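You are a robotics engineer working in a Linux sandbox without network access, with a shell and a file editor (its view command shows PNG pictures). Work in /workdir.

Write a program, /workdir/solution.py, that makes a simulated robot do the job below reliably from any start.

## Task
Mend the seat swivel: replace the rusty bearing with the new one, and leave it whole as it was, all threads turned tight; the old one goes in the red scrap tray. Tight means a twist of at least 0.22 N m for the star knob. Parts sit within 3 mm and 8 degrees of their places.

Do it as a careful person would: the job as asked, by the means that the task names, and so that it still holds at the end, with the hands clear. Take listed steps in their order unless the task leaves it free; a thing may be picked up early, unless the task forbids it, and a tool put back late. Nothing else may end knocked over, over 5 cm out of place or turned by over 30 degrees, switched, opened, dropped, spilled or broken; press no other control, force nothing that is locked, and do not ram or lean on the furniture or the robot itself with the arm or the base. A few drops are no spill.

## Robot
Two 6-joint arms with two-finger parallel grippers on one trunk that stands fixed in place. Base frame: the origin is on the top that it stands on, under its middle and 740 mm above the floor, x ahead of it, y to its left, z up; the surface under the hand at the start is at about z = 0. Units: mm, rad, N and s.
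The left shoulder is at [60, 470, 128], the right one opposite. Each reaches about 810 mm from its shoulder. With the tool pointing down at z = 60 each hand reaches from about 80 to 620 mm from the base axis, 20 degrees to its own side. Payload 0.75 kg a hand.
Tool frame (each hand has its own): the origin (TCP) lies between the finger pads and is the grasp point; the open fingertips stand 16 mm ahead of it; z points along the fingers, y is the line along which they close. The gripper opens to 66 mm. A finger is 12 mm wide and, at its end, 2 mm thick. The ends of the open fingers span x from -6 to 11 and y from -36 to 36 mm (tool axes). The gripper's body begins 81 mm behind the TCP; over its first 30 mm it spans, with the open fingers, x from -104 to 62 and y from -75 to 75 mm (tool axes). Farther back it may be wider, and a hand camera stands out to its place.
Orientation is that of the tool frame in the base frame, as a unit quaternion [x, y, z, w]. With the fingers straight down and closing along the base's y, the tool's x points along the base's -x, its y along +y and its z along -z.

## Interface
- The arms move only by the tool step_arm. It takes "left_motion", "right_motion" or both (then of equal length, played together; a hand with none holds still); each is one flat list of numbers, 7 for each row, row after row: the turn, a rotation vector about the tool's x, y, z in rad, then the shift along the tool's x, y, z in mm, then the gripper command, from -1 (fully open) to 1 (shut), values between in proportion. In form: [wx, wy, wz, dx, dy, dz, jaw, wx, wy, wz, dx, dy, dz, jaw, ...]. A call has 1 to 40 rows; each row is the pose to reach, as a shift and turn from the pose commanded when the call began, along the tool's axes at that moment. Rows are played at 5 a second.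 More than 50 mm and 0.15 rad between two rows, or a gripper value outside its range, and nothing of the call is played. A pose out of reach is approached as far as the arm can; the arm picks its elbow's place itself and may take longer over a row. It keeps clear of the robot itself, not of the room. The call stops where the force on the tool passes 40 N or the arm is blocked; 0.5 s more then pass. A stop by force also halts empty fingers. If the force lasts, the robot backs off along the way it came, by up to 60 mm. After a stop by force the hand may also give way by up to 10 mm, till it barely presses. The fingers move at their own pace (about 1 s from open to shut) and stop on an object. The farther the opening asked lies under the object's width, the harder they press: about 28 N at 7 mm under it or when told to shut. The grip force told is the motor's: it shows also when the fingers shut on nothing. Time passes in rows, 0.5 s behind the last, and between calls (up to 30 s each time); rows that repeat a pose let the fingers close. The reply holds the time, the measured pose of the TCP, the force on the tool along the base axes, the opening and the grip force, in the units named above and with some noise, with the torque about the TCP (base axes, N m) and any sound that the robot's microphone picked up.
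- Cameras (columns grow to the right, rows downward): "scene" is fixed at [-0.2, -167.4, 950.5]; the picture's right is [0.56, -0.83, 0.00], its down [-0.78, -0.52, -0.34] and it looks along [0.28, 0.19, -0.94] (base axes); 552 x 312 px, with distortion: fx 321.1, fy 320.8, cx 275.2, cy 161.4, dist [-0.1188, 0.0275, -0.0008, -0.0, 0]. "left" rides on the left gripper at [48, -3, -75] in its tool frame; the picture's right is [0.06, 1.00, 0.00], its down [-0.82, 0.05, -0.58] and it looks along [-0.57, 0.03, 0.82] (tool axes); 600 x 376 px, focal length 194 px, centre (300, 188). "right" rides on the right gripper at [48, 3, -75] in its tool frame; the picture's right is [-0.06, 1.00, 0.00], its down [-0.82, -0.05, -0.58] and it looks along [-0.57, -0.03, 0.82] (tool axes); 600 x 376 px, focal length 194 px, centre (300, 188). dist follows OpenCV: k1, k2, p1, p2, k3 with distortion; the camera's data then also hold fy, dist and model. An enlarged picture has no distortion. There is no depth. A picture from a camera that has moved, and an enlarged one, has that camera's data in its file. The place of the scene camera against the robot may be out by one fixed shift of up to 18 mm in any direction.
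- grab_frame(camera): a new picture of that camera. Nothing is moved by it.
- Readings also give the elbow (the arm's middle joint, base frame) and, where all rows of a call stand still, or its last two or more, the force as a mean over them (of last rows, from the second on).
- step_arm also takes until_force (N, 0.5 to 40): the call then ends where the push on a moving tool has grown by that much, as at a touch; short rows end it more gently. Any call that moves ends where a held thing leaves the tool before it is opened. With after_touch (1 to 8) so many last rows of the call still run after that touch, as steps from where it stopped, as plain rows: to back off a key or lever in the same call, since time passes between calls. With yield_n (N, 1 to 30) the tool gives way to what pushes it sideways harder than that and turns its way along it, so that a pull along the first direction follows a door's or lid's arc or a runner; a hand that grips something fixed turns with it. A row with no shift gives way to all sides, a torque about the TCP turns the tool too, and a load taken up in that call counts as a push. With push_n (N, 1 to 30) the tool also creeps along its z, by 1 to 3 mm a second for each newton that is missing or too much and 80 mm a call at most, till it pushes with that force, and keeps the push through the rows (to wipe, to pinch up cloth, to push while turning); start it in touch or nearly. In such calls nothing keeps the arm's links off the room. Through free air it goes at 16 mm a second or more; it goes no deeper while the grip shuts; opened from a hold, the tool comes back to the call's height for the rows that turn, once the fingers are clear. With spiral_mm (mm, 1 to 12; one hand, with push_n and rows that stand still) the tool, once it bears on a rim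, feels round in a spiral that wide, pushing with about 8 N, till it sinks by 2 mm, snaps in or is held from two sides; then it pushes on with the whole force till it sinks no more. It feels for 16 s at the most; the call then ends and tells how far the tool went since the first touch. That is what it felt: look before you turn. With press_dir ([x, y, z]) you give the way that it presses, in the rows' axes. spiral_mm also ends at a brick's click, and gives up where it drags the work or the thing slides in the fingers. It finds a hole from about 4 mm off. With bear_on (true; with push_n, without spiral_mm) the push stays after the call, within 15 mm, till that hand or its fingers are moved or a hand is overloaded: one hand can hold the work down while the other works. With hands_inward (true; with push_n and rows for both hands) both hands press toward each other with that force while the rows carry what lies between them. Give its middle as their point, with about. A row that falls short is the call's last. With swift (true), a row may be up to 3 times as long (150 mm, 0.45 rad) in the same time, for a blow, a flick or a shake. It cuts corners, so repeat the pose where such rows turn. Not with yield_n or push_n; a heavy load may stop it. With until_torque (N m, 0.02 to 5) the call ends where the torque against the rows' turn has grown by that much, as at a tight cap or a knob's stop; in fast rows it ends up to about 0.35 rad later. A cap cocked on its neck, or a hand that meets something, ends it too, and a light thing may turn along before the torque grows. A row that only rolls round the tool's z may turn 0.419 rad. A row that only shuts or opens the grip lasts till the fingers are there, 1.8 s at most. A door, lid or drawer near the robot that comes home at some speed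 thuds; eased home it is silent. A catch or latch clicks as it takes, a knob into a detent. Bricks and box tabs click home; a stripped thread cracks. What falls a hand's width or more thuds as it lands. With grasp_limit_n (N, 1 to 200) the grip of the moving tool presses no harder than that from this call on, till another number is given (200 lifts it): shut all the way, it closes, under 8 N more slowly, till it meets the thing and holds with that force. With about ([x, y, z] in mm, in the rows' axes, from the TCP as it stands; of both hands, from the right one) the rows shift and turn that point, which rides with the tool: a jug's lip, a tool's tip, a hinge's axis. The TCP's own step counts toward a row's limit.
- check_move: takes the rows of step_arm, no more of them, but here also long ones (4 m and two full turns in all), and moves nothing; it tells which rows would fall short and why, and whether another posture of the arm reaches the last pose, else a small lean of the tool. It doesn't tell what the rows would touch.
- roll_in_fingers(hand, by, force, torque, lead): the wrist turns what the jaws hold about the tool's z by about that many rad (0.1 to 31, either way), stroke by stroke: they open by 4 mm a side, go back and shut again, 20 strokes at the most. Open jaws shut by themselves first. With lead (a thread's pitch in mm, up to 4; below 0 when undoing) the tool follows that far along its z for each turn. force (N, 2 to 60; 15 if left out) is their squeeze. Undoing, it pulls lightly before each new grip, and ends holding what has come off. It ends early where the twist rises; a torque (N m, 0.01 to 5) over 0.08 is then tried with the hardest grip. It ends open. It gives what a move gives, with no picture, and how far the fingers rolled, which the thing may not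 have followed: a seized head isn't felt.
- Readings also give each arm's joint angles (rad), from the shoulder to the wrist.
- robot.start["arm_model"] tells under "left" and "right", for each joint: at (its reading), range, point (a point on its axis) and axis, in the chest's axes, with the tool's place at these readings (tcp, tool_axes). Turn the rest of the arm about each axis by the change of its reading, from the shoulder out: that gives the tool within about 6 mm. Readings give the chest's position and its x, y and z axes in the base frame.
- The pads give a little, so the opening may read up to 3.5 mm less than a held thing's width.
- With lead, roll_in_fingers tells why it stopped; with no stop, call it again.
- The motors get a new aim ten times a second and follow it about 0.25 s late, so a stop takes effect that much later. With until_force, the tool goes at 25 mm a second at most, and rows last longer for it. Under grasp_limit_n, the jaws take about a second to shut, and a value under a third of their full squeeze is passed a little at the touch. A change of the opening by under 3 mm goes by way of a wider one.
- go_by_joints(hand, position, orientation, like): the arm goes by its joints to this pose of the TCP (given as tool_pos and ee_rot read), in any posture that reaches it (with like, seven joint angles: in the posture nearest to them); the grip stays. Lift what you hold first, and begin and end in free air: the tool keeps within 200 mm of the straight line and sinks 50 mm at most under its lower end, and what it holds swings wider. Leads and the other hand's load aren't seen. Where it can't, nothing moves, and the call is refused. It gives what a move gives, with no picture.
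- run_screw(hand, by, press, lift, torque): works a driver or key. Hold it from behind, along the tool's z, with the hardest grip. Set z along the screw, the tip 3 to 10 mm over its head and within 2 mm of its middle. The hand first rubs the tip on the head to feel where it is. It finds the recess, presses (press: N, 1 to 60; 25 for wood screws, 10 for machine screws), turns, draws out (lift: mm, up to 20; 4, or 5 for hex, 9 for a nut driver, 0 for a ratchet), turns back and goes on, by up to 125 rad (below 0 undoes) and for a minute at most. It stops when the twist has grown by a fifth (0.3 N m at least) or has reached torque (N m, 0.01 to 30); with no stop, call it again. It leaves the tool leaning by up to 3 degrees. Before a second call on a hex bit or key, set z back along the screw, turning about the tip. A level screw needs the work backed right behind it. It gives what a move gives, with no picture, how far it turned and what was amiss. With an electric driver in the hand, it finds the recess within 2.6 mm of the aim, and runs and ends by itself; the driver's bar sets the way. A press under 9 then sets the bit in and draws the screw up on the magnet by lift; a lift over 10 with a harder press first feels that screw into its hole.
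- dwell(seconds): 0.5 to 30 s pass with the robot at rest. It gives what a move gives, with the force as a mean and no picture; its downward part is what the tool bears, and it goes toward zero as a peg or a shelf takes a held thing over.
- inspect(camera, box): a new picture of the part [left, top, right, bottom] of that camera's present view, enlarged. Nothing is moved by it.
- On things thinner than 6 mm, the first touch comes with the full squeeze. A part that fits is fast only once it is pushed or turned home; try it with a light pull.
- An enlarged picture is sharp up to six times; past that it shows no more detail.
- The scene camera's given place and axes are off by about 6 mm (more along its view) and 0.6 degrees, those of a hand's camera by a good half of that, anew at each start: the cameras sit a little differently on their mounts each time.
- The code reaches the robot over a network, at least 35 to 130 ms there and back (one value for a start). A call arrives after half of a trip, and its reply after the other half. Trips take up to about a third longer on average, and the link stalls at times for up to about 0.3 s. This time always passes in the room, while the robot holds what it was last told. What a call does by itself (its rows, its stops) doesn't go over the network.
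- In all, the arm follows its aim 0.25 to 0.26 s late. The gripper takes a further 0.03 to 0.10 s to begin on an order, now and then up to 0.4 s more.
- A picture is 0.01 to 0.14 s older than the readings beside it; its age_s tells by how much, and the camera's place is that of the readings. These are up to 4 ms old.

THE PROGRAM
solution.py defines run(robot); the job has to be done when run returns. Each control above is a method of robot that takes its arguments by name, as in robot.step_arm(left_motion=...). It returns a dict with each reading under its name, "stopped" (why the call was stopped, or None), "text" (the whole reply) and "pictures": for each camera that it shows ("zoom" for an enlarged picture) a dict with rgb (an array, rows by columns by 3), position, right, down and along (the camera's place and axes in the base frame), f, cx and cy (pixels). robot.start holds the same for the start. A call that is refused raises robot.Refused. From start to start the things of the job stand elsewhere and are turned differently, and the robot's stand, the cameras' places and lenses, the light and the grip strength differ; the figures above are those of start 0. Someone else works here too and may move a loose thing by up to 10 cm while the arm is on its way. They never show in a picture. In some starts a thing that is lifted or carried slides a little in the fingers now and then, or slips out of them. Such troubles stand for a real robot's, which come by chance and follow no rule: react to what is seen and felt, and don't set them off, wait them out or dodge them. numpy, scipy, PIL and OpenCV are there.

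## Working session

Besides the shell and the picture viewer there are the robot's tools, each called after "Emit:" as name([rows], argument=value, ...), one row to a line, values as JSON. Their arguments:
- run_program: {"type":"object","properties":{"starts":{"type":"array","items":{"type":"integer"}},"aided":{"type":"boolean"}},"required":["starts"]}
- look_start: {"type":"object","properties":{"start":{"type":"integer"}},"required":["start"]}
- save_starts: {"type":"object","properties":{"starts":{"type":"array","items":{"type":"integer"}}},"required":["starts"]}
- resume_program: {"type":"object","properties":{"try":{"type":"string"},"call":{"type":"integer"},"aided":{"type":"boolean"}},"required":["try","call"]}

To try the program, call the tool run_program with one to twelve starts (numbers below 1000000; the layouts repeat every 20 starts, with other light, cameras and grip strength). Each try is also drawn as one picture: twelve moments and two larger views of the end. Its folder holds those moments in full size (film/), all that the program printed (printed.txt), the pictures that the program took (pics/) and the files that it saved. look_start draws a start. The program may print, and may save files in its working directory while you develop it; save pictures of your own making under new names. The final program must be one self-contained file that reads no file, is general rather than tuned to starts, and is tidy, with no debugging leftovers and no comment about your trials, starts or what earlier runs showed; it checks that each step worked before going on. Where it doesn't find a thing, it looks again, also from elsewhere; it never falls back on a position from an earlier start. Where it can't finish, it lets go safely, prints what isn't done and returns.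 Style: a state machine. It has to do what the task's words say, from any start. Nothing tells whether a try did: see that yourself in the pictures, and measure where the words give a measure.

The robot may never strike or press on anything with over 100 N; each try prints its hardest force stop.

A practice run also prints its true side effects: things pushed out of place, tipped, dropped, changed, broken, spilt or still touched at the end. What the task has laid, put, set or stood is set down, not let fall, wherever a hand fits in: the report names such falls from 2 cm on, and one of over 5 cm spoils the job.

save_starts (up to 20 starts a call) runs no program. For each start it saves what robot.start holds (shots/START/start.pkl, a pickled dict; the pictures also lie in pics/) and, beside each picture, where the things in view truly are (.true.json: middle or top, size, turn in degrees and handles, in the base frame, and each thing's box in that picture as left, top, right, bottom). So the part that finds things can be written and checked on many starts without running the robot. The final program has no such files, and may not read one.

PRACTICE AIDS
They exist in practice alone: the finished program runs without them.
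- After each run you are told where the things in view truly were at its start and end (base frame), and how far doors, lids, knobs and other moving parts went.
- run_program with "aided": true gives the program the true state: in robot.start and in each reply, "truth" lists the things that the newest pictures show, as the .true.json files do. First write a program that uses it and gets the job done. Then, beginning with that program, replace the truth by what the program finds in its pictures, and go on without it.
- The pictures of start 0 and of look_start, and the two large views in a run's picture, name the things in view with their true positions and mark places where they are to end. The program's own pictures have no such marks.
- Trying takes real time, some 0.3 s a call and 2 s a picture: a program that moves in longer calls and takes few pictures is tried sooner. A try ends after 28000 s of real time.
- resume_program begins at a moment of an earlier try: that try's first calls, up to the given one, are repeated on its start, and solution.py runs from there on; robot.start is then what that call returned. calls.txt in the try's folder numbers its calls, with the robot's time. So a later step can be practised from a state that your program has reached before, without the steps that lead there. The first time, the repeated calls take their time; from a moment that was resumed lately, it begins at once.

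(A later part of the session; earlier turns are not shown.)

```bash
cd /workdir && ls && ls runs | tail -20 && wc -l src/* && cat src/f_job.py
```

```text
dev
pics
runs
shots
solution.py
src
start0
v
011_start3
011_start5
011_start6
011_start7
011_start8
011_start9
012_start11
012_start12
012_start14
012_start15
012_start16
012_start18
012_start19
012_start2
012_start21
012_start4
012_start7
012_start9
013_start12
014_start12
   79 src/a_geom.py
  227 src/b_fit.py
  190 src/c_models.py
  334 src/d_arm.py
  113 src/e_see.py
  672 src/f_job.py
 1615 total


# ---------------------------------------------------------------- the job

SAG = 22.0
ROLL = 2.8
PITCH = 1.25
TIGHT = 0.34
STEEP = 0.6
PATIENCE = 500
SETBACK = 20
LOOKOUTS = ((250, 170), (200, 20), (340, 260), (150, 200))


def level(frame):
    return pose(rot_z(yaw_of(frame)), frame[:3, 3])


def apart(frame, other):
    return np.linalg.norm(frame[:2, 3] - other[:2, 3])


def grip_pose(arm, part, frame, turn, lean):
    """The tool's pose for pinching a part that lies at `frame`."""
    return arm.pointing(frame[:3, 3] + part.pinch * UP, turn, lean, (2.5 if lean else 0.0, 0.0, 10.0))


def open_for(part):
    return min(part.width + (27.0 if part.width > 35 else 14.0), 66.0)


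class Job:
    """The state machine. Each state is a method that does one step, checks it and returns the next state."""

    def __init__(self, robot):
        self.arms = [Arm(robot, side) for side in ("left", "right")]
        self.old = make_bearing("rusty bearing", ((0.38, 0.9), (0.3, 0.9)))
        self.new = make_bearing("new bearing", ((-0.2, 0.17), (-0.2, 0.25)))
        self.spider, self.collar, self.knob, self.tray = make_spider(), make_collar(), Knob(), make_tray()
        self.stack = [self.old, self.spider, self.collar, self.knob]
        self.wanted = [self.new] + self.stack[1:]
        self.stand = self.spider_yaw = None
        self.scrapped = self.tight = self.askew = False
        self.arm = self.part = self.grip = self.held = self.bound = self.goal = None
        self.patience, self.fumbles, self.strokes = PATIENCE, 0, 0
        self.blocked = []

    # ---- what is where

    def seat(self, part, yaw=0.0):
        return self.stand @ pose(rot_z(yaw), (0.0, 0.0, part.seat))

    def on_table(self):
        return [thing for thing in self.wanted + [self.old, self.tray] if thing.frame is not None and thing not in self.stack]

    def obstacles(self, but):
        things = [apply(thing.frame, thing.points) for thing in self.on_table() + self.stack if thing is not but]
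        return np.concatenate(things + [apply(self.stand, STAND_POINTS), TRUNK])

    def ground(self, frame):
        """The height of what a loose part at this place lies on."""
        across = np.abs(apply(inv(self.stand), frame[:3, 3])[:2])
        return FOOT[:, 2].max() if across.max() < 45 else PLATE[:, 2].max() if (across < [60, 75]).all() else 0.0

    def in_tray(self):
        return (np.abs(apply(inv(self.tray.frame), self.old.frame[:3, 3])) < [45, 35, 18]).all()

    def left_to_do(self):
        return (["the rusty bearing is not in the scrap tray"] * (not self.scrapped)
                + [f"the {part.name} is not on the post" for part in self.wanted if part not in self.stack]
                + ["the star knob is not tight"] * (not self.tight))

    # ---- looking

    def sight(self, arm, proof=0.75):
        """Correct the arm's readings by a picture of the stand; False if it doesn't show where it was."""
        bodies = [apply(inv(self.stand) @ part.frame, body) for part in self.stack for body in part.bodies]
        fit = match_stand(arm.look(apply(self.stand, np.r_[PLATE, STUD]), 16), self.stand, bodies, proof)
        if fit is None:
            return False
        surprise = apart(self.stand @ inv(fit.frame) @ inv(arm.mount), arm.tool)
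        if surprise > 3 * arm.error.doubt(arm.joints, arm.load) + 2.5:
            say('SURPRISE', surprise, arm.error.doubt(arm.joints, arm.load))  # dev
            self.jog_stand(surprise)
        arm.learn(fit, self.stand)
        return True

    def regain_stand(self, arm, proof=0.75):
        """Bring the camera over the stand and sight it; if it isn't there, search for it anew."""
        for x, y in LOOKOUTS:
            out = unit((self.stand[:3, 3] - arm.chain.shoulder) * [1, 1, 0])
            self.travel(arm, arm.pointing(self.stand[:3, 3] - 45 * out + 185 * UP, lean=0.1))
            if self.sight(arm, proof):
                return
            self.travel(arm, arm.pointing(np.array([x, arm.sign * y, 260.0]), lean=0.14))
            picture = arm.look()
            fit = find_stand(picture)
            if fit.found:
                seen, yaw = picture.camera @ fit.frame, yaw_of(self.stand)
                moved = pose(rot_z(yaw + wrap(yaw_of(seen) - yaw, np.pi)), seen[:3, 3] * [1, 1, 0])
                for part in self.stack:
                    part.frame = moved @ inv(self.stand) @ part.frame
                self.stand = moved
                self.jog_stand(8.0)
            proof = min(proof, 0.6)
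        raise Trouble("the stand is not to be seen")

    def jog_stand(self, distance):
        """Allow for the stand having slid by about that much."""
        for arm in self.arms:
            arm.error.epoch += distance ** 2

    def look_at(self, arm, thing, guess, reach):
        steps = reach * np.r_[np.eye(3), -np.eye(3)]
        return arm.look(np.concatenate([apply(guess, thing.points) + step for step in steps]), 4)

    def check(self, arm, part, guess, reach, turn=0.12):
        """Look closely for a part on the post near the guessed pose, and note where it is."""
        above = self.stack[self.stack.index(part) + 1:] if part in self.stack else []
        hiding = [apply(other.frame, body) for other in above for body in other.bodies]
        if part is not self.knob:
            hiding += [apply(self.stand, STUD)] + [apply(self.stand, SHANK_END)] * (part is not self.collar)
        fit = match(self.look_at(arm, part, guess, reach), part, guess, reach, turn, hidden_by=hiding)
        if fit is not None:
            part.frame = level(fit.frame)
        return fit is not None

    def recognise(self, arm, thing, guess):
        """Look closely for a loose thing near the guessed pose, in each way that it can lie, and note the likeliest."""
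        picture, last, options = self.look_at(arm, thing, guess, 14), thing.tip, []
        for tip in thing.tips:
            thing.lie(tip)
            fit = match(picture, thing, guess, 12, thing.period / 2 if thing is self.knob else 0.2, 0.06 if tip else 0.015)
            if fit is not None:
                options.append((fit.share - 0.01 * abs(fit.frame[2, 3] - self.ground(fit.frame)), tip, level(fit.frame)))
        _, tip, thing.frame = max(options, key=lambda option: option[0], default=(0.0, last, thing.frame))
        thing.lie(tip)
        if options and thing is self.tray:
            thing.frame[2, 3] = 0.0
        return bool(options)

    def spot(self, arm, thing):
        """Look for a loose thing from where the arm is: first where it last was, then all over the picture."""
        if thing.frame is not None and self.recognise(arm, thing, thing.frame):
            return True
        return any(apart(guess, self.stand) > 35 and self.recognise(arm, thing, lifted(guess, self.ground(guess)))
                   for guess in candidates(arm.look(), thing))

    def seek(self, thing):
        """Look for a thing on the table, from more and more places."""
        if any(self.spot(arm, thing) for arm in self.arms):
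            return
        nearer = thing.frame is not None and thing.frame[1, 3] < 0
        for x, y in LOOKOUTS:
            for arm in self.arms[::-1] if nearer else self.arms:
                self.travel(arm, arm.pointing(np.array([x, arm.sign * y, 200.0]), lean=0.14))
                if self.spot(arm, thing):
                    return
        raise Trouble(f"the {thing.name} is not to be seen")

    def hold(self, frame):
        """Note that the part in the fingers is at this pose."""
        self.held = inv(self.arm.tool) @ frame
        self.arm.carried = [apply(self.held, body) for body in self.part.bodies]

    def check_load(self):
        """See how the part lies in the fingers."""
        arm, part = self.arm, self.part
        if not self.gripping():
            raise Trouble(f"the {part.name} is no longer in the fingers")
        guess = arm.tool @ self.held
        picture = arm.look(apply(guess, part.points), 30, load=False)
        for reach, turn, tilt in ((5, 0.1, 0.08), (14, 0.4, 0.25)):
            fit = match(picture, part, guess, reach, turn, tilt)
            if fit is not None:
                return self.hold(fit.frame)
        raise Trouble(f"the {part.name} has shifted in the fingers")

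    def well_held(self):
        """Whether the part still lies in the fingers much as it was gripped. The knob must turn on the wrist's axis."""
        moved = self.grip @ self.held
        slide, tilt = np.linalg.norm(moved[:2, 3] + self.part.pinch * moved[:2, 2]), np.linalg.norm(moved[:2, 2])
        say('held', self.part.name, 'slide', round(slide, 1), 'z', round(moved[2, 3], 1), 'tilt', round(tilt, 3))  # dev
        if self.part is self.knob:
            return slide < 3.0 and tilt < 0.07 and -8.0 < moved[2, 3]
        return slide < 7.0 and tilt < 0.2 and self.part.pinch - self.part.height - 3.0 < moved[2, 3]

    def gripping(self):
        return -5.0 < self.arm.opening - self.part.width < 3.0

    # ---- moving about

    def clear_height(self, arm):
        """The TCP's height at which the hand and its load pass over the stand."""
        top = max([POST_TOP] + [part.frame[2, 3] + part.height for part in self.stack])
        return top + 9.0 + arm.hang()

    def travel(self, arm, target):
        """Go up, across and down to the target, with the other arm out of the way."""
        for other in self.arms:
            if other is not arm and not other.parked:
                self.park(other)
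        self.cross(arm, target)

    def cross(self, arm, target):
        line = np.linspace(arm.tool[:2, 3], target[:2, 3], 20)
        near = np.linalg.norm(line - self.stand[:2, 3], axis=1).min() < 160
        height = self.clear_height(arm) if near else 60.0 + arm.hang()
        if apart(arm.tool, target) > 12:
            arm.rise(height)
            if abs(arm.rolled) > 1.5 and lean_of(arm.tool) < STEEP:
                arm.roll(-arm.rolled)
            over = lifted(target, max(height + SAG - target[2, 3], 0.0))
            while arm.slack(over) < 8 and over[2, 3] > max(height, target[2, 3]) + 4:
                over = lifted(over, -4.0)
            arm.go(over)
        arm.glide(arm.toward(target), 16.0)

    def park(self, arm):
        self.cross(arm, arm.pointing(np.array([220.0, arm.sign * 310.0, 240.0])))
        arm.parked = True

    def let_go(self):
        arm, part = self.arm, self.part
        part.frame = level(arm.tool @ self.held)
        arm.set_jaw(open_for(part))
        self.held, arm.carried, arm.load = None, [], 0.0

    # ---- planning

    def strain(self, arm, tool, obstacles):
        """How awkward a pose is for the arm; from 100 on it is short of reach or of room, or too much for the wrist."""
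        out, turn, lean = apart(tool, self.stand), arm.turn_of(tool), lean_of(tool)
        slack = min(arm.slack(tool), arm.slack(lifted(tool, (POST_TOP + 32 if out < 160 else 90) - tool[2, 3])))
        room = hand_room(apply(inv(tool), obstacles), open_for(self.part)) if out > 20 else np.inf
        cramped = 220 - np.linalg.norm((tool[:3, 3] - arm.chain.shoulder)[:2])
        wrung = abs(turn) > 2.3 or lean > 0.92 or lean > STEEP and abs(np.cos(turn)) > 0.6
        return (4 * abs(turn) + 0.8 * max(45 - slack, 0) + 3 * max(14 - room, 0) + 0.5 * max(cramped, 0)
                + 100 * (slack < 2 or room < 1 or wrung))

    def free_spots(self, arm, part, taken):
        """Places on the table, away from the points taken, where a part can wait; the handiest first."""
        spots = np.array([(x, y) for x in range(int(part.radius) + 70, 341, 20) for y in range(-340, 341, 20)], float)
        gaps = cKDTree(taken[:, :2]).query(spots)[0] - part.radius
        slack = np.array([arm.chain.slack(pose(DOWN, (*spot, 40.0))) for spot in spots])
        out, way, reach = (np.linalg.norm(spots - place[:2], axis=1)
                           for place in (self.stand[:3, 3], part.frame[:3, 3], arm.chain.shoulder))
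        cost = 0.6 * out + 0.4 * way + 0.4 * reach + 6 * np.maximum(45 - gaps, 0) + 3 * np.maximum(185 - out, 0)
        chosen = []
        for k in np.argsort(cost):
            if gaps[k] > 12 and slack[k] > 10 and reach[k] > 230 and all(np.abs(spots[k] - other[:2]).max() > 30 for other in chosen):
                chosen.append(np.r_[spots[k], 0.0])
        return chosen[:16]

    def places(self, arm):
        """Where the part may go, the best first. A small part that is put by leaves room for the spider."""
        if self.bound == "post":
            return [self.seat(self.part)[:3, 3]]
        if self.bound == "tray":
            return [np.r_[self.tray.frame[:2, 3], TRAY_FLOOR]]
        taken = np.concatenate([self.obstacles(self.part)] + self.blocked)
        if self.old in self.stack and self.spider in self.stack and self.part is not self.spider:
            for spot in self.free_spots(arm, self.spider, taken)[:1]:
                taken = np.concatenate([taken] + [spot + ring(share * self.spider.radius, 0) for share in (0.3, 0.65, 1)])
        return self.free_spots(arm, self.part, taken)

    def aim(self, arm, tool, held, places):
        """The least strain with which the part, held like this, gets from the tool's pose to one of the places,
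        and its pose there. The wrist swings best sideways, so a tipped knob is put down across the arm."""
        part = self.part
        obstacles = self.obstacles(part)
        if self.bound == "post" and part is self.spider:
            goals = [(20.0 * (k > 0), self.seat(part, self.spider_yaw + k * np.pi / 2)) for k in range(4)]
        else:
            sideways = part.tip or lean_of(inv(held)) > STEEP
            turns = [np.copysign(np.pi / 2, arm.turn_of(tool))] if sideways else [0.0, -0.5, 0.5, -1.0, 1.0]
            yaw = yaw_of(inv(held)) + np.pi
            goals = [(2.0 * rank, pose(rot_z(arm.heading(place) + turn - yaw), place))
                     for rank, place in enumerate(places) for turn in turns]
        return min(((cost + self.strain(arm, goal @ inv(held), obstacles), goal) for cost, goal in goals),
                   key=lambda option: option[0], default=(np.inf, None))

    def plan(self):
        """Choose the arm and its grip for the part, to suit both where it is and where it is bound."""
        part, options = self.part, []
        obstacles = self.obstacles(part)
        carried = part.frame @ part.righting if self.bound == "upright" else part.frame
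        for arm in self.arms:
            places, turns, step = self.places(arm), span(1.5, 0.5), min(part.period, np.pi)
            if step:
< truncated lines 327-374 >
...self.arm, self.spider, self.seat(self.spider), 8, np.pi / 4):
            raise Trouble("the spider is not to be seen")
        self.spider_yaw = yaw_of(inv(self.stand) @ self.spider.frame)
        self.spider.frame = self.seat(self.spider, self.spider_yaw)
        self.sight(self.arm)
        return self.choose

    def choose(self):
        """Work out the next move from what is on the post."""
        if self.patience < 0:
            return self.finish
        if self.spider_yaw is None:
            return self.find_things
        if self.askew or self.stack != self.wanted[:len(self.stack)]:
            self.part, self.bound = self.stack[-1], "tray" if self.stack[-1] is self.old else "table"
        elif not self.scrapped:
            self.part, self.bound = self.old, "tray"
        elif self.stack != self.wanted:
            self.part = self.wanted[len(self.stack)]
            self.bound = "upright" if self.part.tip else "post"
        elif not self.tight:
            self.part, self.bound = self.knob, "post"
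        else:
            return self.review
        if not self.plan():
            self.bound = "table"
            if not self.plan():
                raise Trouble(f"no hand can get at the {self.part.name}")
        return self.approach

    def approach(self):
        """Bring the open hand over the part in two steps, looking at it after each."""
        arm, part = self.arm, self.part
        arm.set_jaw(open_for(part))
        mounted = part in self.stack
        tool = part.frame @ self.grip
        for gap in (max(self.clear_height(arm) - tool[2, 3], 30.0) if mounted else 75.0 - 25 * lean_of(tool), 20.0):
            expected, tip = part.frame, part.tip
            self.travel(arm, lifted(expected @ self.grip, gap))
            if mounted:
                if not self.sight(arm) or not self.check(arm, part, expected, 5, part.period / 2):
                    raise Trouble(f"the {part.name} is not to be seen on the post")
                if part is self.knob:
                    return self.wind
            else:
                if not self.spot(arm, part):
                    self.seek(part)
                    return self.choose
                moved = inv(expected) @ part.frame
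                odd = wrap(yaw_of(moved), part.period) if part.period else 0.0
                if apart(part.frame, expected) > 25 or abs(odd) > 0.3 or part.tip != tip:
                    return self.choose
                part.frame = pose(expected[:3, :3] @ rot_z(odd), part.frame[:3, 3])
        return self.grasp

    def grasp(self):
        """Come down on the part and shut the fingers."""
        arm, part = self.arm, self.part
        arm.settle(part.frame @ self.grip, 0.8, 1.3)
        arm.set_jaw(0.0)
        say('shut', part.name, arm.opening, (inv(arm.tool) @ part.frame @ self.grip)[:3, 3])  # dev
        if not self.gripping():
            raise Trouble(f"the fingers have missed the {part.name}")
        self.hold(part.frame)
        if part in self.stack:
            self.jog_stand(0.5)
            if part is self.knob:
                return self.screw if self.bound == "post" else self.unscrew
        return self.lift

    def wind(self):
        """Turn the open hand back to where a stroke begins, with the fingers square to the knob's lobes."""
        arm, knob = self.arm, self.knob
        self.strokes += 1
        if self.strokes > 16:
            raise Trouble("the star knob turns without end")
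        way = 1 if self.bound == "post" else -1
        roll = -way * ROLL - arm.rolled
        arm.roll(roll + way * (way * (yaw_of(arm.tool) + np.pi - roll - yaw_of(knob.frame)) % knob.period))
        if not self.sight(arm) or not self.check(arm, knob, knob.frame, 4, 0.2):
            raise Trouble("the star knob is not to be seen on the post")
        heading = yaw_of(arm.tool) + np.pi
        heading += wrap(yaw_of(knob.frame) - heading, knob.period)
        self.grip = inv(knob.frame) @ grip_pose(arm, knob, knob.frame, heading - arm.heading(knob.frame[:3, 3]), 0.0)
        say('knob', (inv(self.stand) @ knob.frame)[:3, 3], np.degrees(yaw_of(knob.frame)))  # dev
        return self.grasp

    def comes_off(self):
        """Pull at the held knob, a little harder than the joints' friction; True if it rises."""
        arm = self.arm
        command, z = arm.command, arm.tool[2, 3]
        for _ in range(10):
            before = arm.tool[2, 3]
            arm.glide(lifted(arm.command, 2.5))
            say('  pull', round(arm.tool[2, 3] - z, 1), round(arm.push, 1))  # dev
            if arm.push < (-18 if arm.tool[2, 3] < before + 0.6 else -24):
                break
            if arm.tool[2, 3] > z + 3:
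                return True
        arm.glide(command, 5.0)
        return False

    def unscrew(self):
        """One stroke anticlockwise."""
        arm = self.arm
        self.tight = False
        if self.strokes == 1:
            arm.roll(-0.24, 0.06)
        angle = -ROLL - arm.rolled
        arm.roll(angle, sink=PITCH * angle / (2 * np.pi))
        if self.knob.frame[2, 3] > THREAD_START - 2.5 and self.comes_off():
            return self.lift
        self.let_go()
        return self.wind

    def lift(self):
        """Lift the part straight off the post or the table."""
        arm, part = self.arm, self.part
        mounted = part in self.stack
        if mounted:
            self.stack.remove(part)
        self.askew, self.strokes, self.fumbles, arm.load = False, 0, 0, part.load
        arm.rise(self.clear_height(arm) if mounted else arm.tool[2, 3] + 25)
        self.check_load()
        if self.bound == "upright":
            arm.rise(arm.tool[2, 3] + 30)
            self.held, self.bound = self.held @ part.righting, "table"
            part.lie(part.next_tip)
        return self.carry

    def carry(self):
        """Take the part over to where it is bound."""
        arm, part = self.arm, self.part
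        if self.fumbles > 2 or self.patience < 0 or self.bound == "post" and not self.well_held():
            self.bound = "table"
        strain, self.goal = self.aim(arm, arm.tool, self.held, self.places(arm))
        say('aim', part.name, self.bound, round(strain, 1), self.goal is not None and self.goal[:3, 3])  # dev
        if strain >= 100:
            if self.bound == "table":
                raise Trouble(f"there is no room for the {part.name}")
            self.bound = "table"
            return self.carry
        gap = POST_TOP + 14 - part.seat if self.bound == "post" else 90.0
        self.travel(arm, lifted(self.goal, gap) @ inv(self.held))
        if self.fumbles <= 2:
            self.check_load()
        if self.bound == "post":
            return self.line_up
        if self.bound == "tray":
            if not self.spot(arm, self.tray):
                self.seek(self.tray)
                return self.carry
            if apart(self.tray.frame, self.goal) > 10:
                return self.carry
        return self.lay

    def lay(self):
        """Set the part down on the table or in the tray, and see that it lies there."""
        arm, part = self.arm, self.part
        tool = self.goal @ inv(self.held)
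        z = tool[2, 3]
        arm.glide(arm.toward(lifted(tool, 16.0)), 12.0)
        arm.lower(tool, [z], z - 12)
        if self.fumbles <= 2 and arm.tool[2, 3] > z + 5:
            self.check_load()
            if (arm.tool @ self.held)[2, 3] > self.goal[2, 3] + 6:
                self.blocked.append(apply(self.goal, part.points))
                raise Trouble(f"the {part.name} does not get down")
        arm.ease()
        self.let_go()
        arm.rise(arm.tool[2, 3] + 50)
        if not self.spot(arm, part):
            raise Trouble(f"the {part.name} does not lie where it was put")
        if part is self.old:
            self.scrapped = self.in_tray()
        return self.choose

    def line_up(self):
        """Bring the part's bore exactly over the post."""
        arm, part = self.arm, self.part
        if part is self.knob:
            arm.roll(-ROLL - arm.rolled)
            self.goal = pose(rot_z(yaw_of(arm.tool @ self.held)), self.goal[:3, 3])
        for _ in range(4):
            if not self.sight(arm):
                raise Trouble("the stand is not where it was")
            above = lifted(self.goal, POST_TOP + 5 - part.seat) @ inv(self.held)
            if apart(above, arm.tool) < 0.8 and abs((above - arm.tool)[2, 3]) < 3:
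                break
            arm.settle(above, 0.5, 2.0)
            self.check_load()
        return self.insert if part is not self.knob or self.well_held() else self.carry

    def insert(self):
        """Lower the part down the post to its seat, or the knob onto the start of the thread."""
        arm, part = self.arm, self.part
        line = self.goal @ inv(self.held)
        entry = line[2, 3] + part.entry - part.seat
        rest = THREAD_START if part is self.knob else part.seat
        depth = line[2, 3] + rest - part.seat
        self.jog_stand(0.5)
        arm.lower(line, [entry, depth], depth - 7, entry - 2)
        if abs(arm.tool[2, 3] - depth) > 1.2:
            self.check_load()
        part.frame = level(arm.tool @ self.held)
        say('inserted', part.name, 'over rest', round(part.frame[2, 3] - rest, 1), (arm.tool - line)[:2, 3])  # dev
        if not self.gripping() or part.frame[2, 3] > rest + 1.8:
            raise Trouble(f"the {part.name} does not go down the post")
        self.stack.append(part)
        if part is self.knob:
            return self.screw
        arm.ease()
        self.let_go()
        arm.rise(arm.tool[2, 3] + 25)
        if not self.sight(arm) or not self.check(arm, part, self.goal, 4) or abs(part.frame[2, 3] - part.seat) > 2.5:
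            raise Trouble(f"the {part.name} does not sit in its place")
        say('seated', part.name, (inv(self.stand) @ part.frame)[:3, 3], np.degrees(yaw_of(inv(self.stand) @ part.frame)))  # dev
        return self.choose

    def screw(self):
        """One stroke clockwise, slowly near the end; near the start a pull tells whether the thread has caught."""
        arm, knob = self.arm, self.knob
        z = knob.frame[2, 3]
        starting, ending = z > THREAD_START - 1.0, z < knob.seat + 2.8
        if starting and self.strokes:
            arm.glide(lifted(arm.command, -4.0))
        angle = ROLL - arm.rolled
        if arm.roll(angle, 0.07 if ending else 0.25, PITCH * angle / (2 * np.pi), until_torque=0.15):
            if ending:
                return self.tighten
            self.askew = True
            raise Trouble("the star knob jams")
        say('stroke', round(arm.tool[2, 3], 1), round(arm.push, 1), round(arm.twist, 2))  # dev
        if starting:
            arm.ease()
            if self.comes_off():
                self.stack.remove(knob)
                raise Trouble("the thread has not caught")
        self.let_go()
        return self.wind

    def tighten(self):
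        """Turn on in small steps until the twist is well over what counts as tight."""
        arm = self.arm
        for _ in range(30):
            say('  tighten', round(arm.rolled, 3), round(arm.twist, 3), round(rotvec(inv(arm.read) @ arm.command)[2], 3))  # dev
            if arm.twist >= TIGHT or arm.rolled > ROLL + 0.1:
                break
            arm.roll(0.03)
        self.tight = arm.twist >= TIGHT
        self.let_go()
        return self.choose if self.tight else self.wind

    def review(self):
        """Look the finished swivel over."""
        arm = self.arm
        arm.rise(self.clear_height(arm))
        self.regain_stand(arm)
        for part in (self.knob, self.spider):
            if not self.check(arm, part, part.frame, 4) or abs(part.frame[2, 3] - part.seat) > 2.5:
                raise Trouble(f"the {part.name} does not sit in its place")
            say('final', part.name, (inv(self.stand) @ part.frame)[:3, 3], np.degrees(yaw_of(inv(self.stand) @ part.frame)))  # dev
        return self.finish

    def finish(self):
        """Set down what may still be held, and take the hands away."""
        if self.held is not None:
            self.arm.lower(self.arm.tool, [0.0], 0.0)
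            self.let_go()
        for arm in self.arms:
            if not arm.parked and self.stand is not None:
                self.park(arm)

    def recover(self):
        """After a setback: try again with what is still in the fingers, or else get the hand clear."""
        arm, part = self.arm, self.part
        if self.stand is None:
            return self.survey
        if part is None:
            return self.choose
        if self.held is not None and self.gripping() and part not in self.stack:
            self.fumbles += 1
            arm.rise(self.clear_height(arm) if apart(arm.tool, self.stand) < 160 else 50 + arm.hang())
            return self.carry
        if self.held is not None:
            self.let_go()
        arm.set_jaw(open_for(part))
        arm.rise(self.clear_height(arm))
        return self.take_stock

    def take_stock(self):
        """See where the part last handled is now: on the table below the hand, on the post, or elsewhere."""
        arm, part = self.arm, self.part
        if part in self.stack:
            self.stack.remove(part)
        part.frame = lying = pose(part.frame[:3, :3], part.frame[:3, 3] * [1, 1, 0])
        if apart(lying, self.stand) < 60 or not self.spot(arm, part):
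            self.regain_stand(arm, 0.6)
            part.lie(0.0)
            for z in np.arange(part.seat + 3, part.entry + 5, 9.0):
                guess = pose(lying[:3, :3], self.stand[:3, 3] + z * UP)
                if self.check(arm, part, guess, 6, part.period / 2) and apart(part.frame, self.stand) < 5:
                    self.stack.append(part)
                    self.askew |= part is not self.knob and part.frame[2, 3] > part.seat + 2.5
                    return self.choose
            part.frame = lying
            self.seek(part)
        self.askew = False
        if part is self.old:
            self.scrapped = self.in_tray()
        return self.choose

    def step(self, state, refusal):
        """Run one state and return the next. Patience wears with each state, and faster with each setback:
        when it is used up the job is wound up, and when that fails too it is left."""
        self.patience -= 1
        try:
            state = state()
        except (Trouble, refusal) as trouble:
            print(f"Setback: {trouble}")
            self.patience -= SETBACK
            state = self.recover
        if state is None or self.patience < -6 * SETBACK:
            return None
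        return self.finish if self.patience < -3 * SETBACK else state


def run(robot):
    job = Job(robot)
    state = job.survey
    while state is not None:
        enter(job, state)  # dev
        state = job.step(state, robot.Refused)
    undone = job.left_to_do()
    print("Not done: " + "; ".join(undone) if undone else "The swivel is mended.")
```

```bash
cd /workdir && sed -n 320,380p src/f_job.py && cat src/d_arm.py
```

```text
            seen = picture.camera @ fit.frame
            upright = rot_z(yaw_of(seen)) @ seen[:3, :3].T
            views.append((fit, arm.read[:3, 3] + upright @ (seen - arm.read)[:3, 3], yaw_of(seen)))
        fits, places, yaws = zip(*views)
        self.stand = pose(rot_z(yaws[0] + wrap(yaws[1] - yaws[0], np.pi) / 2), np.mean(places, 0) * [1, 1, 0])
        for arm, fit, yaw in zip(self.arms, fits, yaws):
            arm.learn(fit, self.stand @ pose(rot_z(np.pi * round(wrap(yaw - yaw_of(self.stand)) / np.pi))), 1.0)
        for part in self.stack:
            part.frame = self.seat(part)
        say('stand', self.stand[:3, 3], np.degrees(yaw_of(self.stand)))  # dev
        return self.find_things

    def find_things(self):
        """Find the tray and the new bearing, and see how the spider is turned."""
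        self.seek(self.tray)
        self.seek(self.new)
        self.arm = max(self.arms, key=lambda arm: arm.slack(pose(DOWN, self.stand[:3, 3] + 150 * UP)))
        self.regain_stand(self.arm, 0.55)
        if not self.check(self.arm, self.spider, self.seat(self.spider), 8, np.pi / 4):
            raise Trouble("the spider is not to be seen")
        self.spider_yaw = yaw_of(inv(self.stand) @ self.spider.frame)
        self.spider.frame = self.seat(self.spider, self.spider_yaw)
        self.sight(self.arm)
        return self.choose

    def choose(self):
        """Work out the next move from what is on the post."""
        if self.patience < 0:
            return self.finish
        if self.spider_yaw is None:
            return self.find_things
        if self.askew or self.stack != self.wanted[:len(self.stack)]:
            self.part, self.bound = self.stack[-1], "tray" if self.stack[-1] is self.old else "table"
        elif not self.scrapped:
            self.part, self.bound = self.old, "tray"
        elif self.stack != self.wanted:
            self.part = self.wanted[len(self.stack)]
            self.bound = "upright" if self.part.tip else "post"
        elif not self.tight:
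            self.part, self.bound = self.knob, "post"
        else:
            return self.review
        if not self.plan():
            self.bound = "table"
            if not self.plan():
                raise Trouble(f"no hand can get at the {self.part.name}")
        return self.approach

    def approach(self):
        """Bring the open hand over the part in two steps, looking at it after each."""
        arm, part = self.arm, self.part
        arm.set_jaw(open_for(part))
        mounted = part in self.stack
        tool = part.frame @ self.grip
        for gap in (max(self.clear_height(arm) - tool[2, 3], 30.0) if mounted else 75.0 - 25 * lean_of(tool), 20.0):
            expected, tip = part.frame, part.tip
            self.travel(arm, lifted(expected @ self.grip, gap))
            if mounted:
                if not self.sight(arm) or not self.check(arm, part, expected, 5, part.period / 2):
                    raise Trouble(f"the {part.name} is not to be seen on the post")
                if part is self.knob:


# ---------------------------------------------------------------- the arms

class Trouble(Exception):
    """A step did not work out."""


class Chain:
    """The kinematics of one arm, in the base frame."""

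    def __init__(self, model, chest):
        self.used = [k for k, axis in enumerate(model["axis"]) if np.linalg.norm(axis) > 0.5]
        self.zero = np.array(model["at"], float)[self.used]
        self.limits = np.array(model["range"], float)[self.used]
        self.points = np.array(model["point"], float)[self.used] + chest
        self.axes = unit(np.array(model["axis"], float)[self.used])
        self.tool = pose(Rotation.from_matrix(np.array(model["tool_axes"]).T).as_matrix(), np.add(model["tcp"], chest))
        self.shoulder = self.points[1]
        self.bones = np.linalg.norm(self.points[2] - self.points[1]) + np.linalg.norm(self.points[4] - self.points[2])
        self.hand = np.linalg.norm(self.tool[:3, 3] - self.points[4])

    def forward(self, joints):
        """The tool's pose, how each joint turns and shifts it, and where the joints are."""
        frame, axes, points = np.eye(4), [], []
        for axis, point, turn in zip(self.axes, self.points, Rotation.from_rotvec(
                self.axes * (joints - self.zero)[:, None]).as_matrix()):
            axes.append(frame[:3, :3] @ axis)
            points.append(apply(frame, point))
            frame = frame @ pose(turn, point - turn @ point)
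        tool = frame @ self.tool
        axes, points = np.array(axes), np.array(points)
        return tool, np.c_[axes, np.cross(axes, tool[:3, 3] - points)].T, points

    def inverse(self, target, joints):
        """Joint angles for a pose, found from the given ones."""
        scale = np.repeat([200.0, 1.0], 3)
        for _ in range(40):
            tool, slopes, _ = self.forward(joints)
            miss = difference(target, tool) * scale
            if np.linalg.norm(miss) < 0.01:
                break
            slopes = slopes * scale[:, None]
            step = np.linalg.solve(slopes.T @ slopes + 10.0 * np.eye(6), slopes.T @ miss)
            joints = joints + step * min(1.0, 0.4 / np.abs(step).max())
            joints = np.clip(joints, self.limits[:, 0] + 0.05, self.limits[:, 1] - 0.05)
            joints[2] = max(joints[2], 0.3)
        return joints

    def slack(self, target):
        """How much farther (mm) the arm could stretch than it must for this pose."""
        return self.bones - np.linalg.norm(target[:3, 3] - self.hand * target[:3, 2] - self.shoulder)


def difference(frame, other):
    """The turn and shift, along the base's axes, that take `other` to `frame`."""
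    return np.r_[rotvec(frame[:3, :3] @ other[:3, :3].T), frame[:3, 3] - other[:3, 3]]


def displaced(frame, step):
    return pose(rot(step[:3]) @ frame[:3, :3], frame[:3, 3] + step[3:])


class ReadingError:
    """How far the tool truly is from where the motors tell, learnt from sightings of the stand.

    It is a Gaussian process: joint offsets and sag explain the bulk, a part that fades with distance the rest.
    The stand may slide a little whenever it is handled, so each such time begins a new epoch.
    """

    def __init__(self, chain):
        self.chain = chain
        self.epoch = 0.0
        self.sightings, self.errors, self.noises = [], [], []
        self.gram = self.weights = None

    def describe(self, joints, load):
        tool, slopes, points = self.chain.forward(joints)
        levers = np.cross(tool[:3, 3] - points, UP)
        sag = slopes * (slopes[:3].T * levers).sum(1) / 500.0
        swivel = np.r_[UP, np.cross(UP, tool[:3, 3] - [350.0, 0.0, 0.0])]
        slide = np.c_[swivel * 0.01, np.eye(6)[:, 3:5]]
        mount = block_diag(tool[:3, :3] * 0.005, tool[:3, :3] * 0.3)
        causes = np.c_[slopes * [0.02, 0.02, 0.03, 0.05, 0.05, 0.05], sag * 0.015, sag * 0.02 * load, mount,
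                       swivel * 0.04, np.eye(6)[:, 3:] * 12.0]
        return causes, slide, np.r_[tool[:3, 3] / 120.0, tool[:3, :3].ravel() / 1.2], self.epoch

    @staticmethod
    def kernel(these, those):
        (causes, slides, places, epochs), (causes2, slides2, places2, epochs2) = zip(*these), zip(*those)
        gap = np.square(np.array(places)[:, None] - np.array(places2)[None]).sum(2)
        rest = np.kron(np.exp(-0.5 * gap), np.diag(np.repeat([0.004, 1.2], 3) ** 2))
        drift = np.kron(np.minimum.outer(epochs, epochs2), np.ones((6, 6)))
        return np.concatenate(causes) @ np.concatenate(causes2).T + rest + drift * (
            np.concatenate(slides) @ np.concatenate(slides2).T)

    def learn(self, joints, load, error, noise):
        self.sightings.append(self.describe(joints, load))
        self.errors.append(error)
        self.noises.append(noise + np.diag(np.repeat([0.0008, 0.12], 3) ** 2))
        self.gram = self.kernel(self.sightings, self.sightings) + block_diag(*self.noises)
        self.weights = np.linalg.solve(self.gram, np.concatenate(self.errors))

    def predict(self, joints, load):
        if self.weights is None:
            return np.zeros(6)
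        return self.kernel([self.describe(joints, load)], self.sightings) @ self.weights

    def doubt(self, joints, load):
        """How uncertain (mm) the tool's place is, sideways."""
        here = [self.describe(joints, load)]
        known = self.kernel(here, self.sightings)
        return np.sqrt(np.diag(self.kernel(here, here) - known @ np.linalg.solve(self.gram, known.T))[3:5].sum())


def lean_of(tool):
    return np.arccos(np.clip(-tool[2, 2], -1.0, 1.0))


def lifted(frame, height):
    return shift(z=height) @ frame


class Arm:
    """One arm with its gripper and camera. Poses given to it and told by it are true ones, not readings."""

    def __init__(self, robot, side):
        self.robot, self.side, self.sign = robot, side, 1 if side == "left" else -1
        self.chain = Chain(robot.start["arm_model"][side], np.array(robot.start["chest position"], float))
        self.error = ReadingError(self.chain)
        self.note(robot.start)
        self.command = self.read
        self.jaw = -1.0
        self.load, self.carried = 0.0, []
        self.parked = False
        self.view = Picture(robot.start["pictures"][side])
        self.mount = inv(self.read) @ self.view.read
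        self.white = table_white(self.view)

    def note(self, reply):
        side = self.side
        self.read = pose(Rotation.from_quat(reply[side + "_ee_rot"]).as_matrix(), reply[side + "_tool_pos"])
        self.joints = np.array(reply[side + "_joint angles"], float)[self.chain.used]
        self.force = np.array(reply[side + "_contact_force"], float)
        self.torque = np.array(reply[side + "_wrist_torque"], float)
        self.opening = float(reply[side + "_grip_width"])

    @property
    def tool(self):
        return displaced(self.read, self.error.predict(self.joints, self.load))

    @property
    def push(self):
        """The upward force on the tool, as the elbow alone feels it: the shoulder's friction would drown it."""
        slopes = self.chain.forward(self.joints)[1][:, 2]
        return slopes @ np.r_[1000 * self.torque, self.force] / slopes[5]

    @property
    def rolled(self):
        """How far the wrist is rolled clockwise from the middle of its range."""
        return self.joints[5] * np.sign(self.chain.axes[5] @ self.chain.tool[:3, 2])

    @property
    def twist(self):
        """The torque against a clockwise roll."""
        return -self.torque @ self.read[:3, 2]

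    def hang(self):
        """How far the hand, or what it carries, reaches below the TCP."""
        return -(np.concatenate([HAND_CORNERS] + self.carried) @ self.tool[2, :3]).min()

    def heading(self, place):
        """The direction from the shoulder to a place."""
        out = np.asarray(place, float) - self.chain.shoulder
        return np.arctan2(out[1], out[0])

    def turn_of(self, tool):
        """How far a pose of the tool is turned from the arm's own direction."""
        return wrap(yaw_of(tool) + np.pi - self.heading(tool[:3, 3]))

    def pointing(self, place, turn=0.0, lean=0.0, back=(0.0, 0.0, 0.0)):
        """The tool's pose with its point `back` at the place: fingers down, turned, then leaning outward."""
        rotation = rot_z(self.heading(place) + turn) @ rot([0, -lean, 0]) @ DOWN
        return pose(rotation, place - rotation @ back)

    def reading_for(self, target):
        """What the motors will tell when the tool is truly at the target."""
        reading, joints = displaced(target, -self.error.predict(self.joints, self.load)), self.joints
        for _ in range(2):
            joints = self.chain.inverse(reading, joints)
            reading = displaced(target, -self.error.predict(joints, self.load))
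        return reading

    def slack(self, target):
        return self.chain.slack(displaced(target, -self.error.predict(self.joints, self.load)))

    def toward(self, target, gain=1.0):
        """The command that takes the tool on to the target, keeping what has been made up for the joints' lag."""
        return displaced(self.command, gain * difference(self.reading_for(target), self.read))

    def play(self, commands, **options):
        """Play poses as rows; True if the torque asked for in the options has ended them."""
        rows = []
        for command in commands:
            relative = inv(self.command) @ command
            rows += [*rotvec(relative), *relative[:3, 3], self.jaw]
        reply = self.robot.step_arm(**{self.side + "_motion": [float(value) for value in rows]}, **options)
        self.note(reply)
        self.parked = False
        self.command = self.read if reply["stopped"] or "out of reach" in reply["text"] else commands[-1]
        if reply["stopped"] and not ("until_torque" in options and "torque" in reply["stopped"]):
            raise Trouble("the arm was stopped")
        return bool(reply["stopped"])

    def glide(self, command, pace=30.0):
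        """Send the command along a straight line, easing in and out."""
        origin, way = self.command, difference(command, self.command)
        count = max(np.linalg.norm(way[3:]) / pace, np.linalg.norm(way[:3]) / 0.125)
        if count <= 2:
            shares = np.arange(1, max(int(np.ceil(count)), 1) + 1)
        else:
            shares = np.cumsum(np.r_[0.5, np.ones(int(np.ceil(count)) - 1), 0.5])
        commands = [displaced(origin, way * share / shares[-1]) for share in shares] + [command]
        for first in range(0, len(commands), 20):
            self.play(commands[first:first + 20])

    def go(self, target, pace=30.0):
        self.glide(self.reading_for(target), pace)

    def rise(self, z, pace=12.0):
        """Go straight up until the TCP is at this height."""
        for _ in range(3):
            if self.tool[2, 3] < z - 2:
                self.glide(self.toward(lifted(self.tool, z - self.tool[2, 3] + 2)), pace)

    def settle(self, target, across=0.6, height=2.0, lift=10.0, tries=8):
        """Come down on the target again and again, making up the miss, so that friction always acts the same way."""
        tolerance = np.array([0.014, 0.014, 0.03, across, across, height])
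        for attempt in range(tries):
            goal = self.toward(target, 0.8 if attempt else 1.0)
            if np.abs(difference(goal, self.command) / np.repeat([0.07, 15.0], 3)).max() > 1:
                self.glide(lifted(goal, lift), 12.0)
            self.play([lifted(goal, lift * share) for share in (1, 1, 0.6, 0.3, 0.1, 0, 0)])
            miss = np.abs(difference(target, self.tool)) / tolerance
            if miss.max() < 1 + 0.08 * attempt:
                break
        say('settle', attempt + 1, np.degrees(difference(self.tool, target)[:3]), difference(self.tool, target)[3:], 'push', round(self.push, 1))  # dev
        if miss.max() > 5:
            raise Trouble("the hand does not get to its place")

    def lower(self, line, expected, lowest, steer_to=-np.inf):
        """Go down along the vertical through the pose `line` till the tool bears on something; True if it does.

        Heights are the TCP's. The steps are short near the heights `expected`. Below `steer_to` the tool is no
        longer steered, but left to follow what guides it.
        """
        heights, forces = [self.tool[2, 3]], [self.force[2]]
        while heights[-1] > lowest and len(heights) < 40:
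            tool, z = self.tool, heights[-1]
            step = np.clip(min(z - height - 3 if z > height - 5 else np.inf for height in expected), 3.0, 8.0)
            aim = lifted(line, z - line[2, 3]) if z > steer_to else tool
            self.glide(self.toward(lifted(displaced(tool, 0.6 * difference(aim, tool)), -step)), 4.0)
            heights.append(self.tool[2, 3])
            forces.append(self.force[2])
            pressing = forces[-1] - np.clip(np.percentile(forces, 30), -1.0, 3.5)
            say('  lower', round(self.tool[2, 3] - expected[-1], 1), (self.tool - line)[:2, 3], 'push', round(self.push, 1), round(pressing, 1), self.force)  # dev
            if pressing > 9 or pressing > 3.5 and len(heights) > 2 and heights[-3] - heights[-1] < 1.2:
                return True
        return False

    def ease(self):
        """Take the push off what the tool bears on."""
        self.glide(lifted(self.command, 4.0))
        say('  eased', round(self.push, 1), self.force, round(self.tool[2, 3], 1))  # dev

    def roll(self, angle, step=0.4, sink=0.0, **options):
        """Turn the wrist about the tool's axis, sinking along it on the way; True if a torque has ended that."""
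        count = max(int(np.ceil(abs(angle) / step)), 1)
        origin = self.command
        commands = [origin @ pose(rot_z(angle * share), (0, 0, sink * share)) for share in np.arange(1, count + 1) / count]
        most = min(int(2.9 / step), 40)
        return any(self.play(commands[first:first + most], **options) for first in range(0, count, most))

    def set_jaw(self, opening):
        jaw = float(np.clip(1.0 - opening / 33.0, -1.0, 1.0))
        if jaw != self.jaw:
            self.jaw = jaw
            self.play([self.command] * 2)

    def look(self, points=None, margin=12, load=True):
        """A picture, enlarged around the given points if there are any. It knows the camera's true pose, and what the
        fingers and (with `load`) the thing in them hide."""
        if points is None:
            data = self.robot.grab_frame(camera=self.side)["pictures"][self.side]
        else:
            pixels = self.view.project(apply(inv(self.tool @ self.mount), points))
            size = np.array([self.view.width, self.view.height], float)
            low, high = np.clip(pixels.min(0) - margin, 0, size), np.clip(pixels.max(0) + margin, 0, size)
            half = size / 2 * np.clip(((high - low) / size).max(), 0.2, 1.0)
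            middle = np.clip((low + high) / 2, half, size - half)
            box = [int(round(value)) for value in (*(middle - half), *(middle + half))]
            data = self.robot.inspect(camera=self.side, box=box)["pictures"]["zoom"]
        picture = Picture(data)
        picture.white, picture.camera = self.white, self.tool @ self.mount
        bodies = finger_bodies(self.opening) + finger_roots(self.opening) + self.carried * load
        picture.hand = [apply(inv(self.mount), body) for body in bodies]
        return picture

    def calibrate(self, proof):
        """Find how the camera sits on the hand, from the open fingertips; True if that share of their outline shows."""
        tips = np.concatenate(finger_bodies(self.opening))
        picture = self.look(apply(self.tool, tips[tips[:, 2] > 0]), 40)
        steps = grid(0, 0, 0, span(13, 1), span(11, 1), span(14, 2))
        fit = locate(picture, finger_edges(self.opening), inv(self.mount), [0.003] * 3 + [8] * 3, steps, blur=3.5, spacing=3)
        show('fingers', picture, fit, inv(fit.frame)[:3, 3] - self.mount[:3, 3])  # dev
        if fit.share > proof:
            self.mount = inv(fit.frame)
        return fit.share > proof

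    def learn(self, fit, stand, trust=0.15):
        """Take in a sighting of the stand."""
        tool = stand @ inv(fit.frame) @ inv(self.mount)
        lever = np.block([[np.eye(3), np.zeros((3, 3))], [np.cross(np.eye(3), tool[:3, 3] - stand[:3, 3]).T, np.eye(3)]])
        slopes = lever @ block_diag(stand[:3, :3], stand[:3, :3])
        before = self.tool  # dev
        self.error.learn(self.joints, self.load, difference(tool, self.read), trust * slopes @ fit.covariance @ slopes.T)
        say('sight', self.side, 'innov', np.degrees(difference(tool, before)[:3]), difference(tool, before)[3:], 'left', difference(tool, self.tool)[3:], 'J6', round(self.rolled, 2))  # dev


def table_white(picture):
    """Gains that make the table, which fills most of the upper part of the picture, a neutral light grey."""
    colours = picture.rgb[:picture.height // 3:2, picture.width // 5:-picture.width // 5:2].reshape(-1, 3)
    light = colours[(colours.min(1) > np.percentile(colours.min(1), 35))]
    return (180.0 / np.median(light, axis=0)).astype(np.float32)
```

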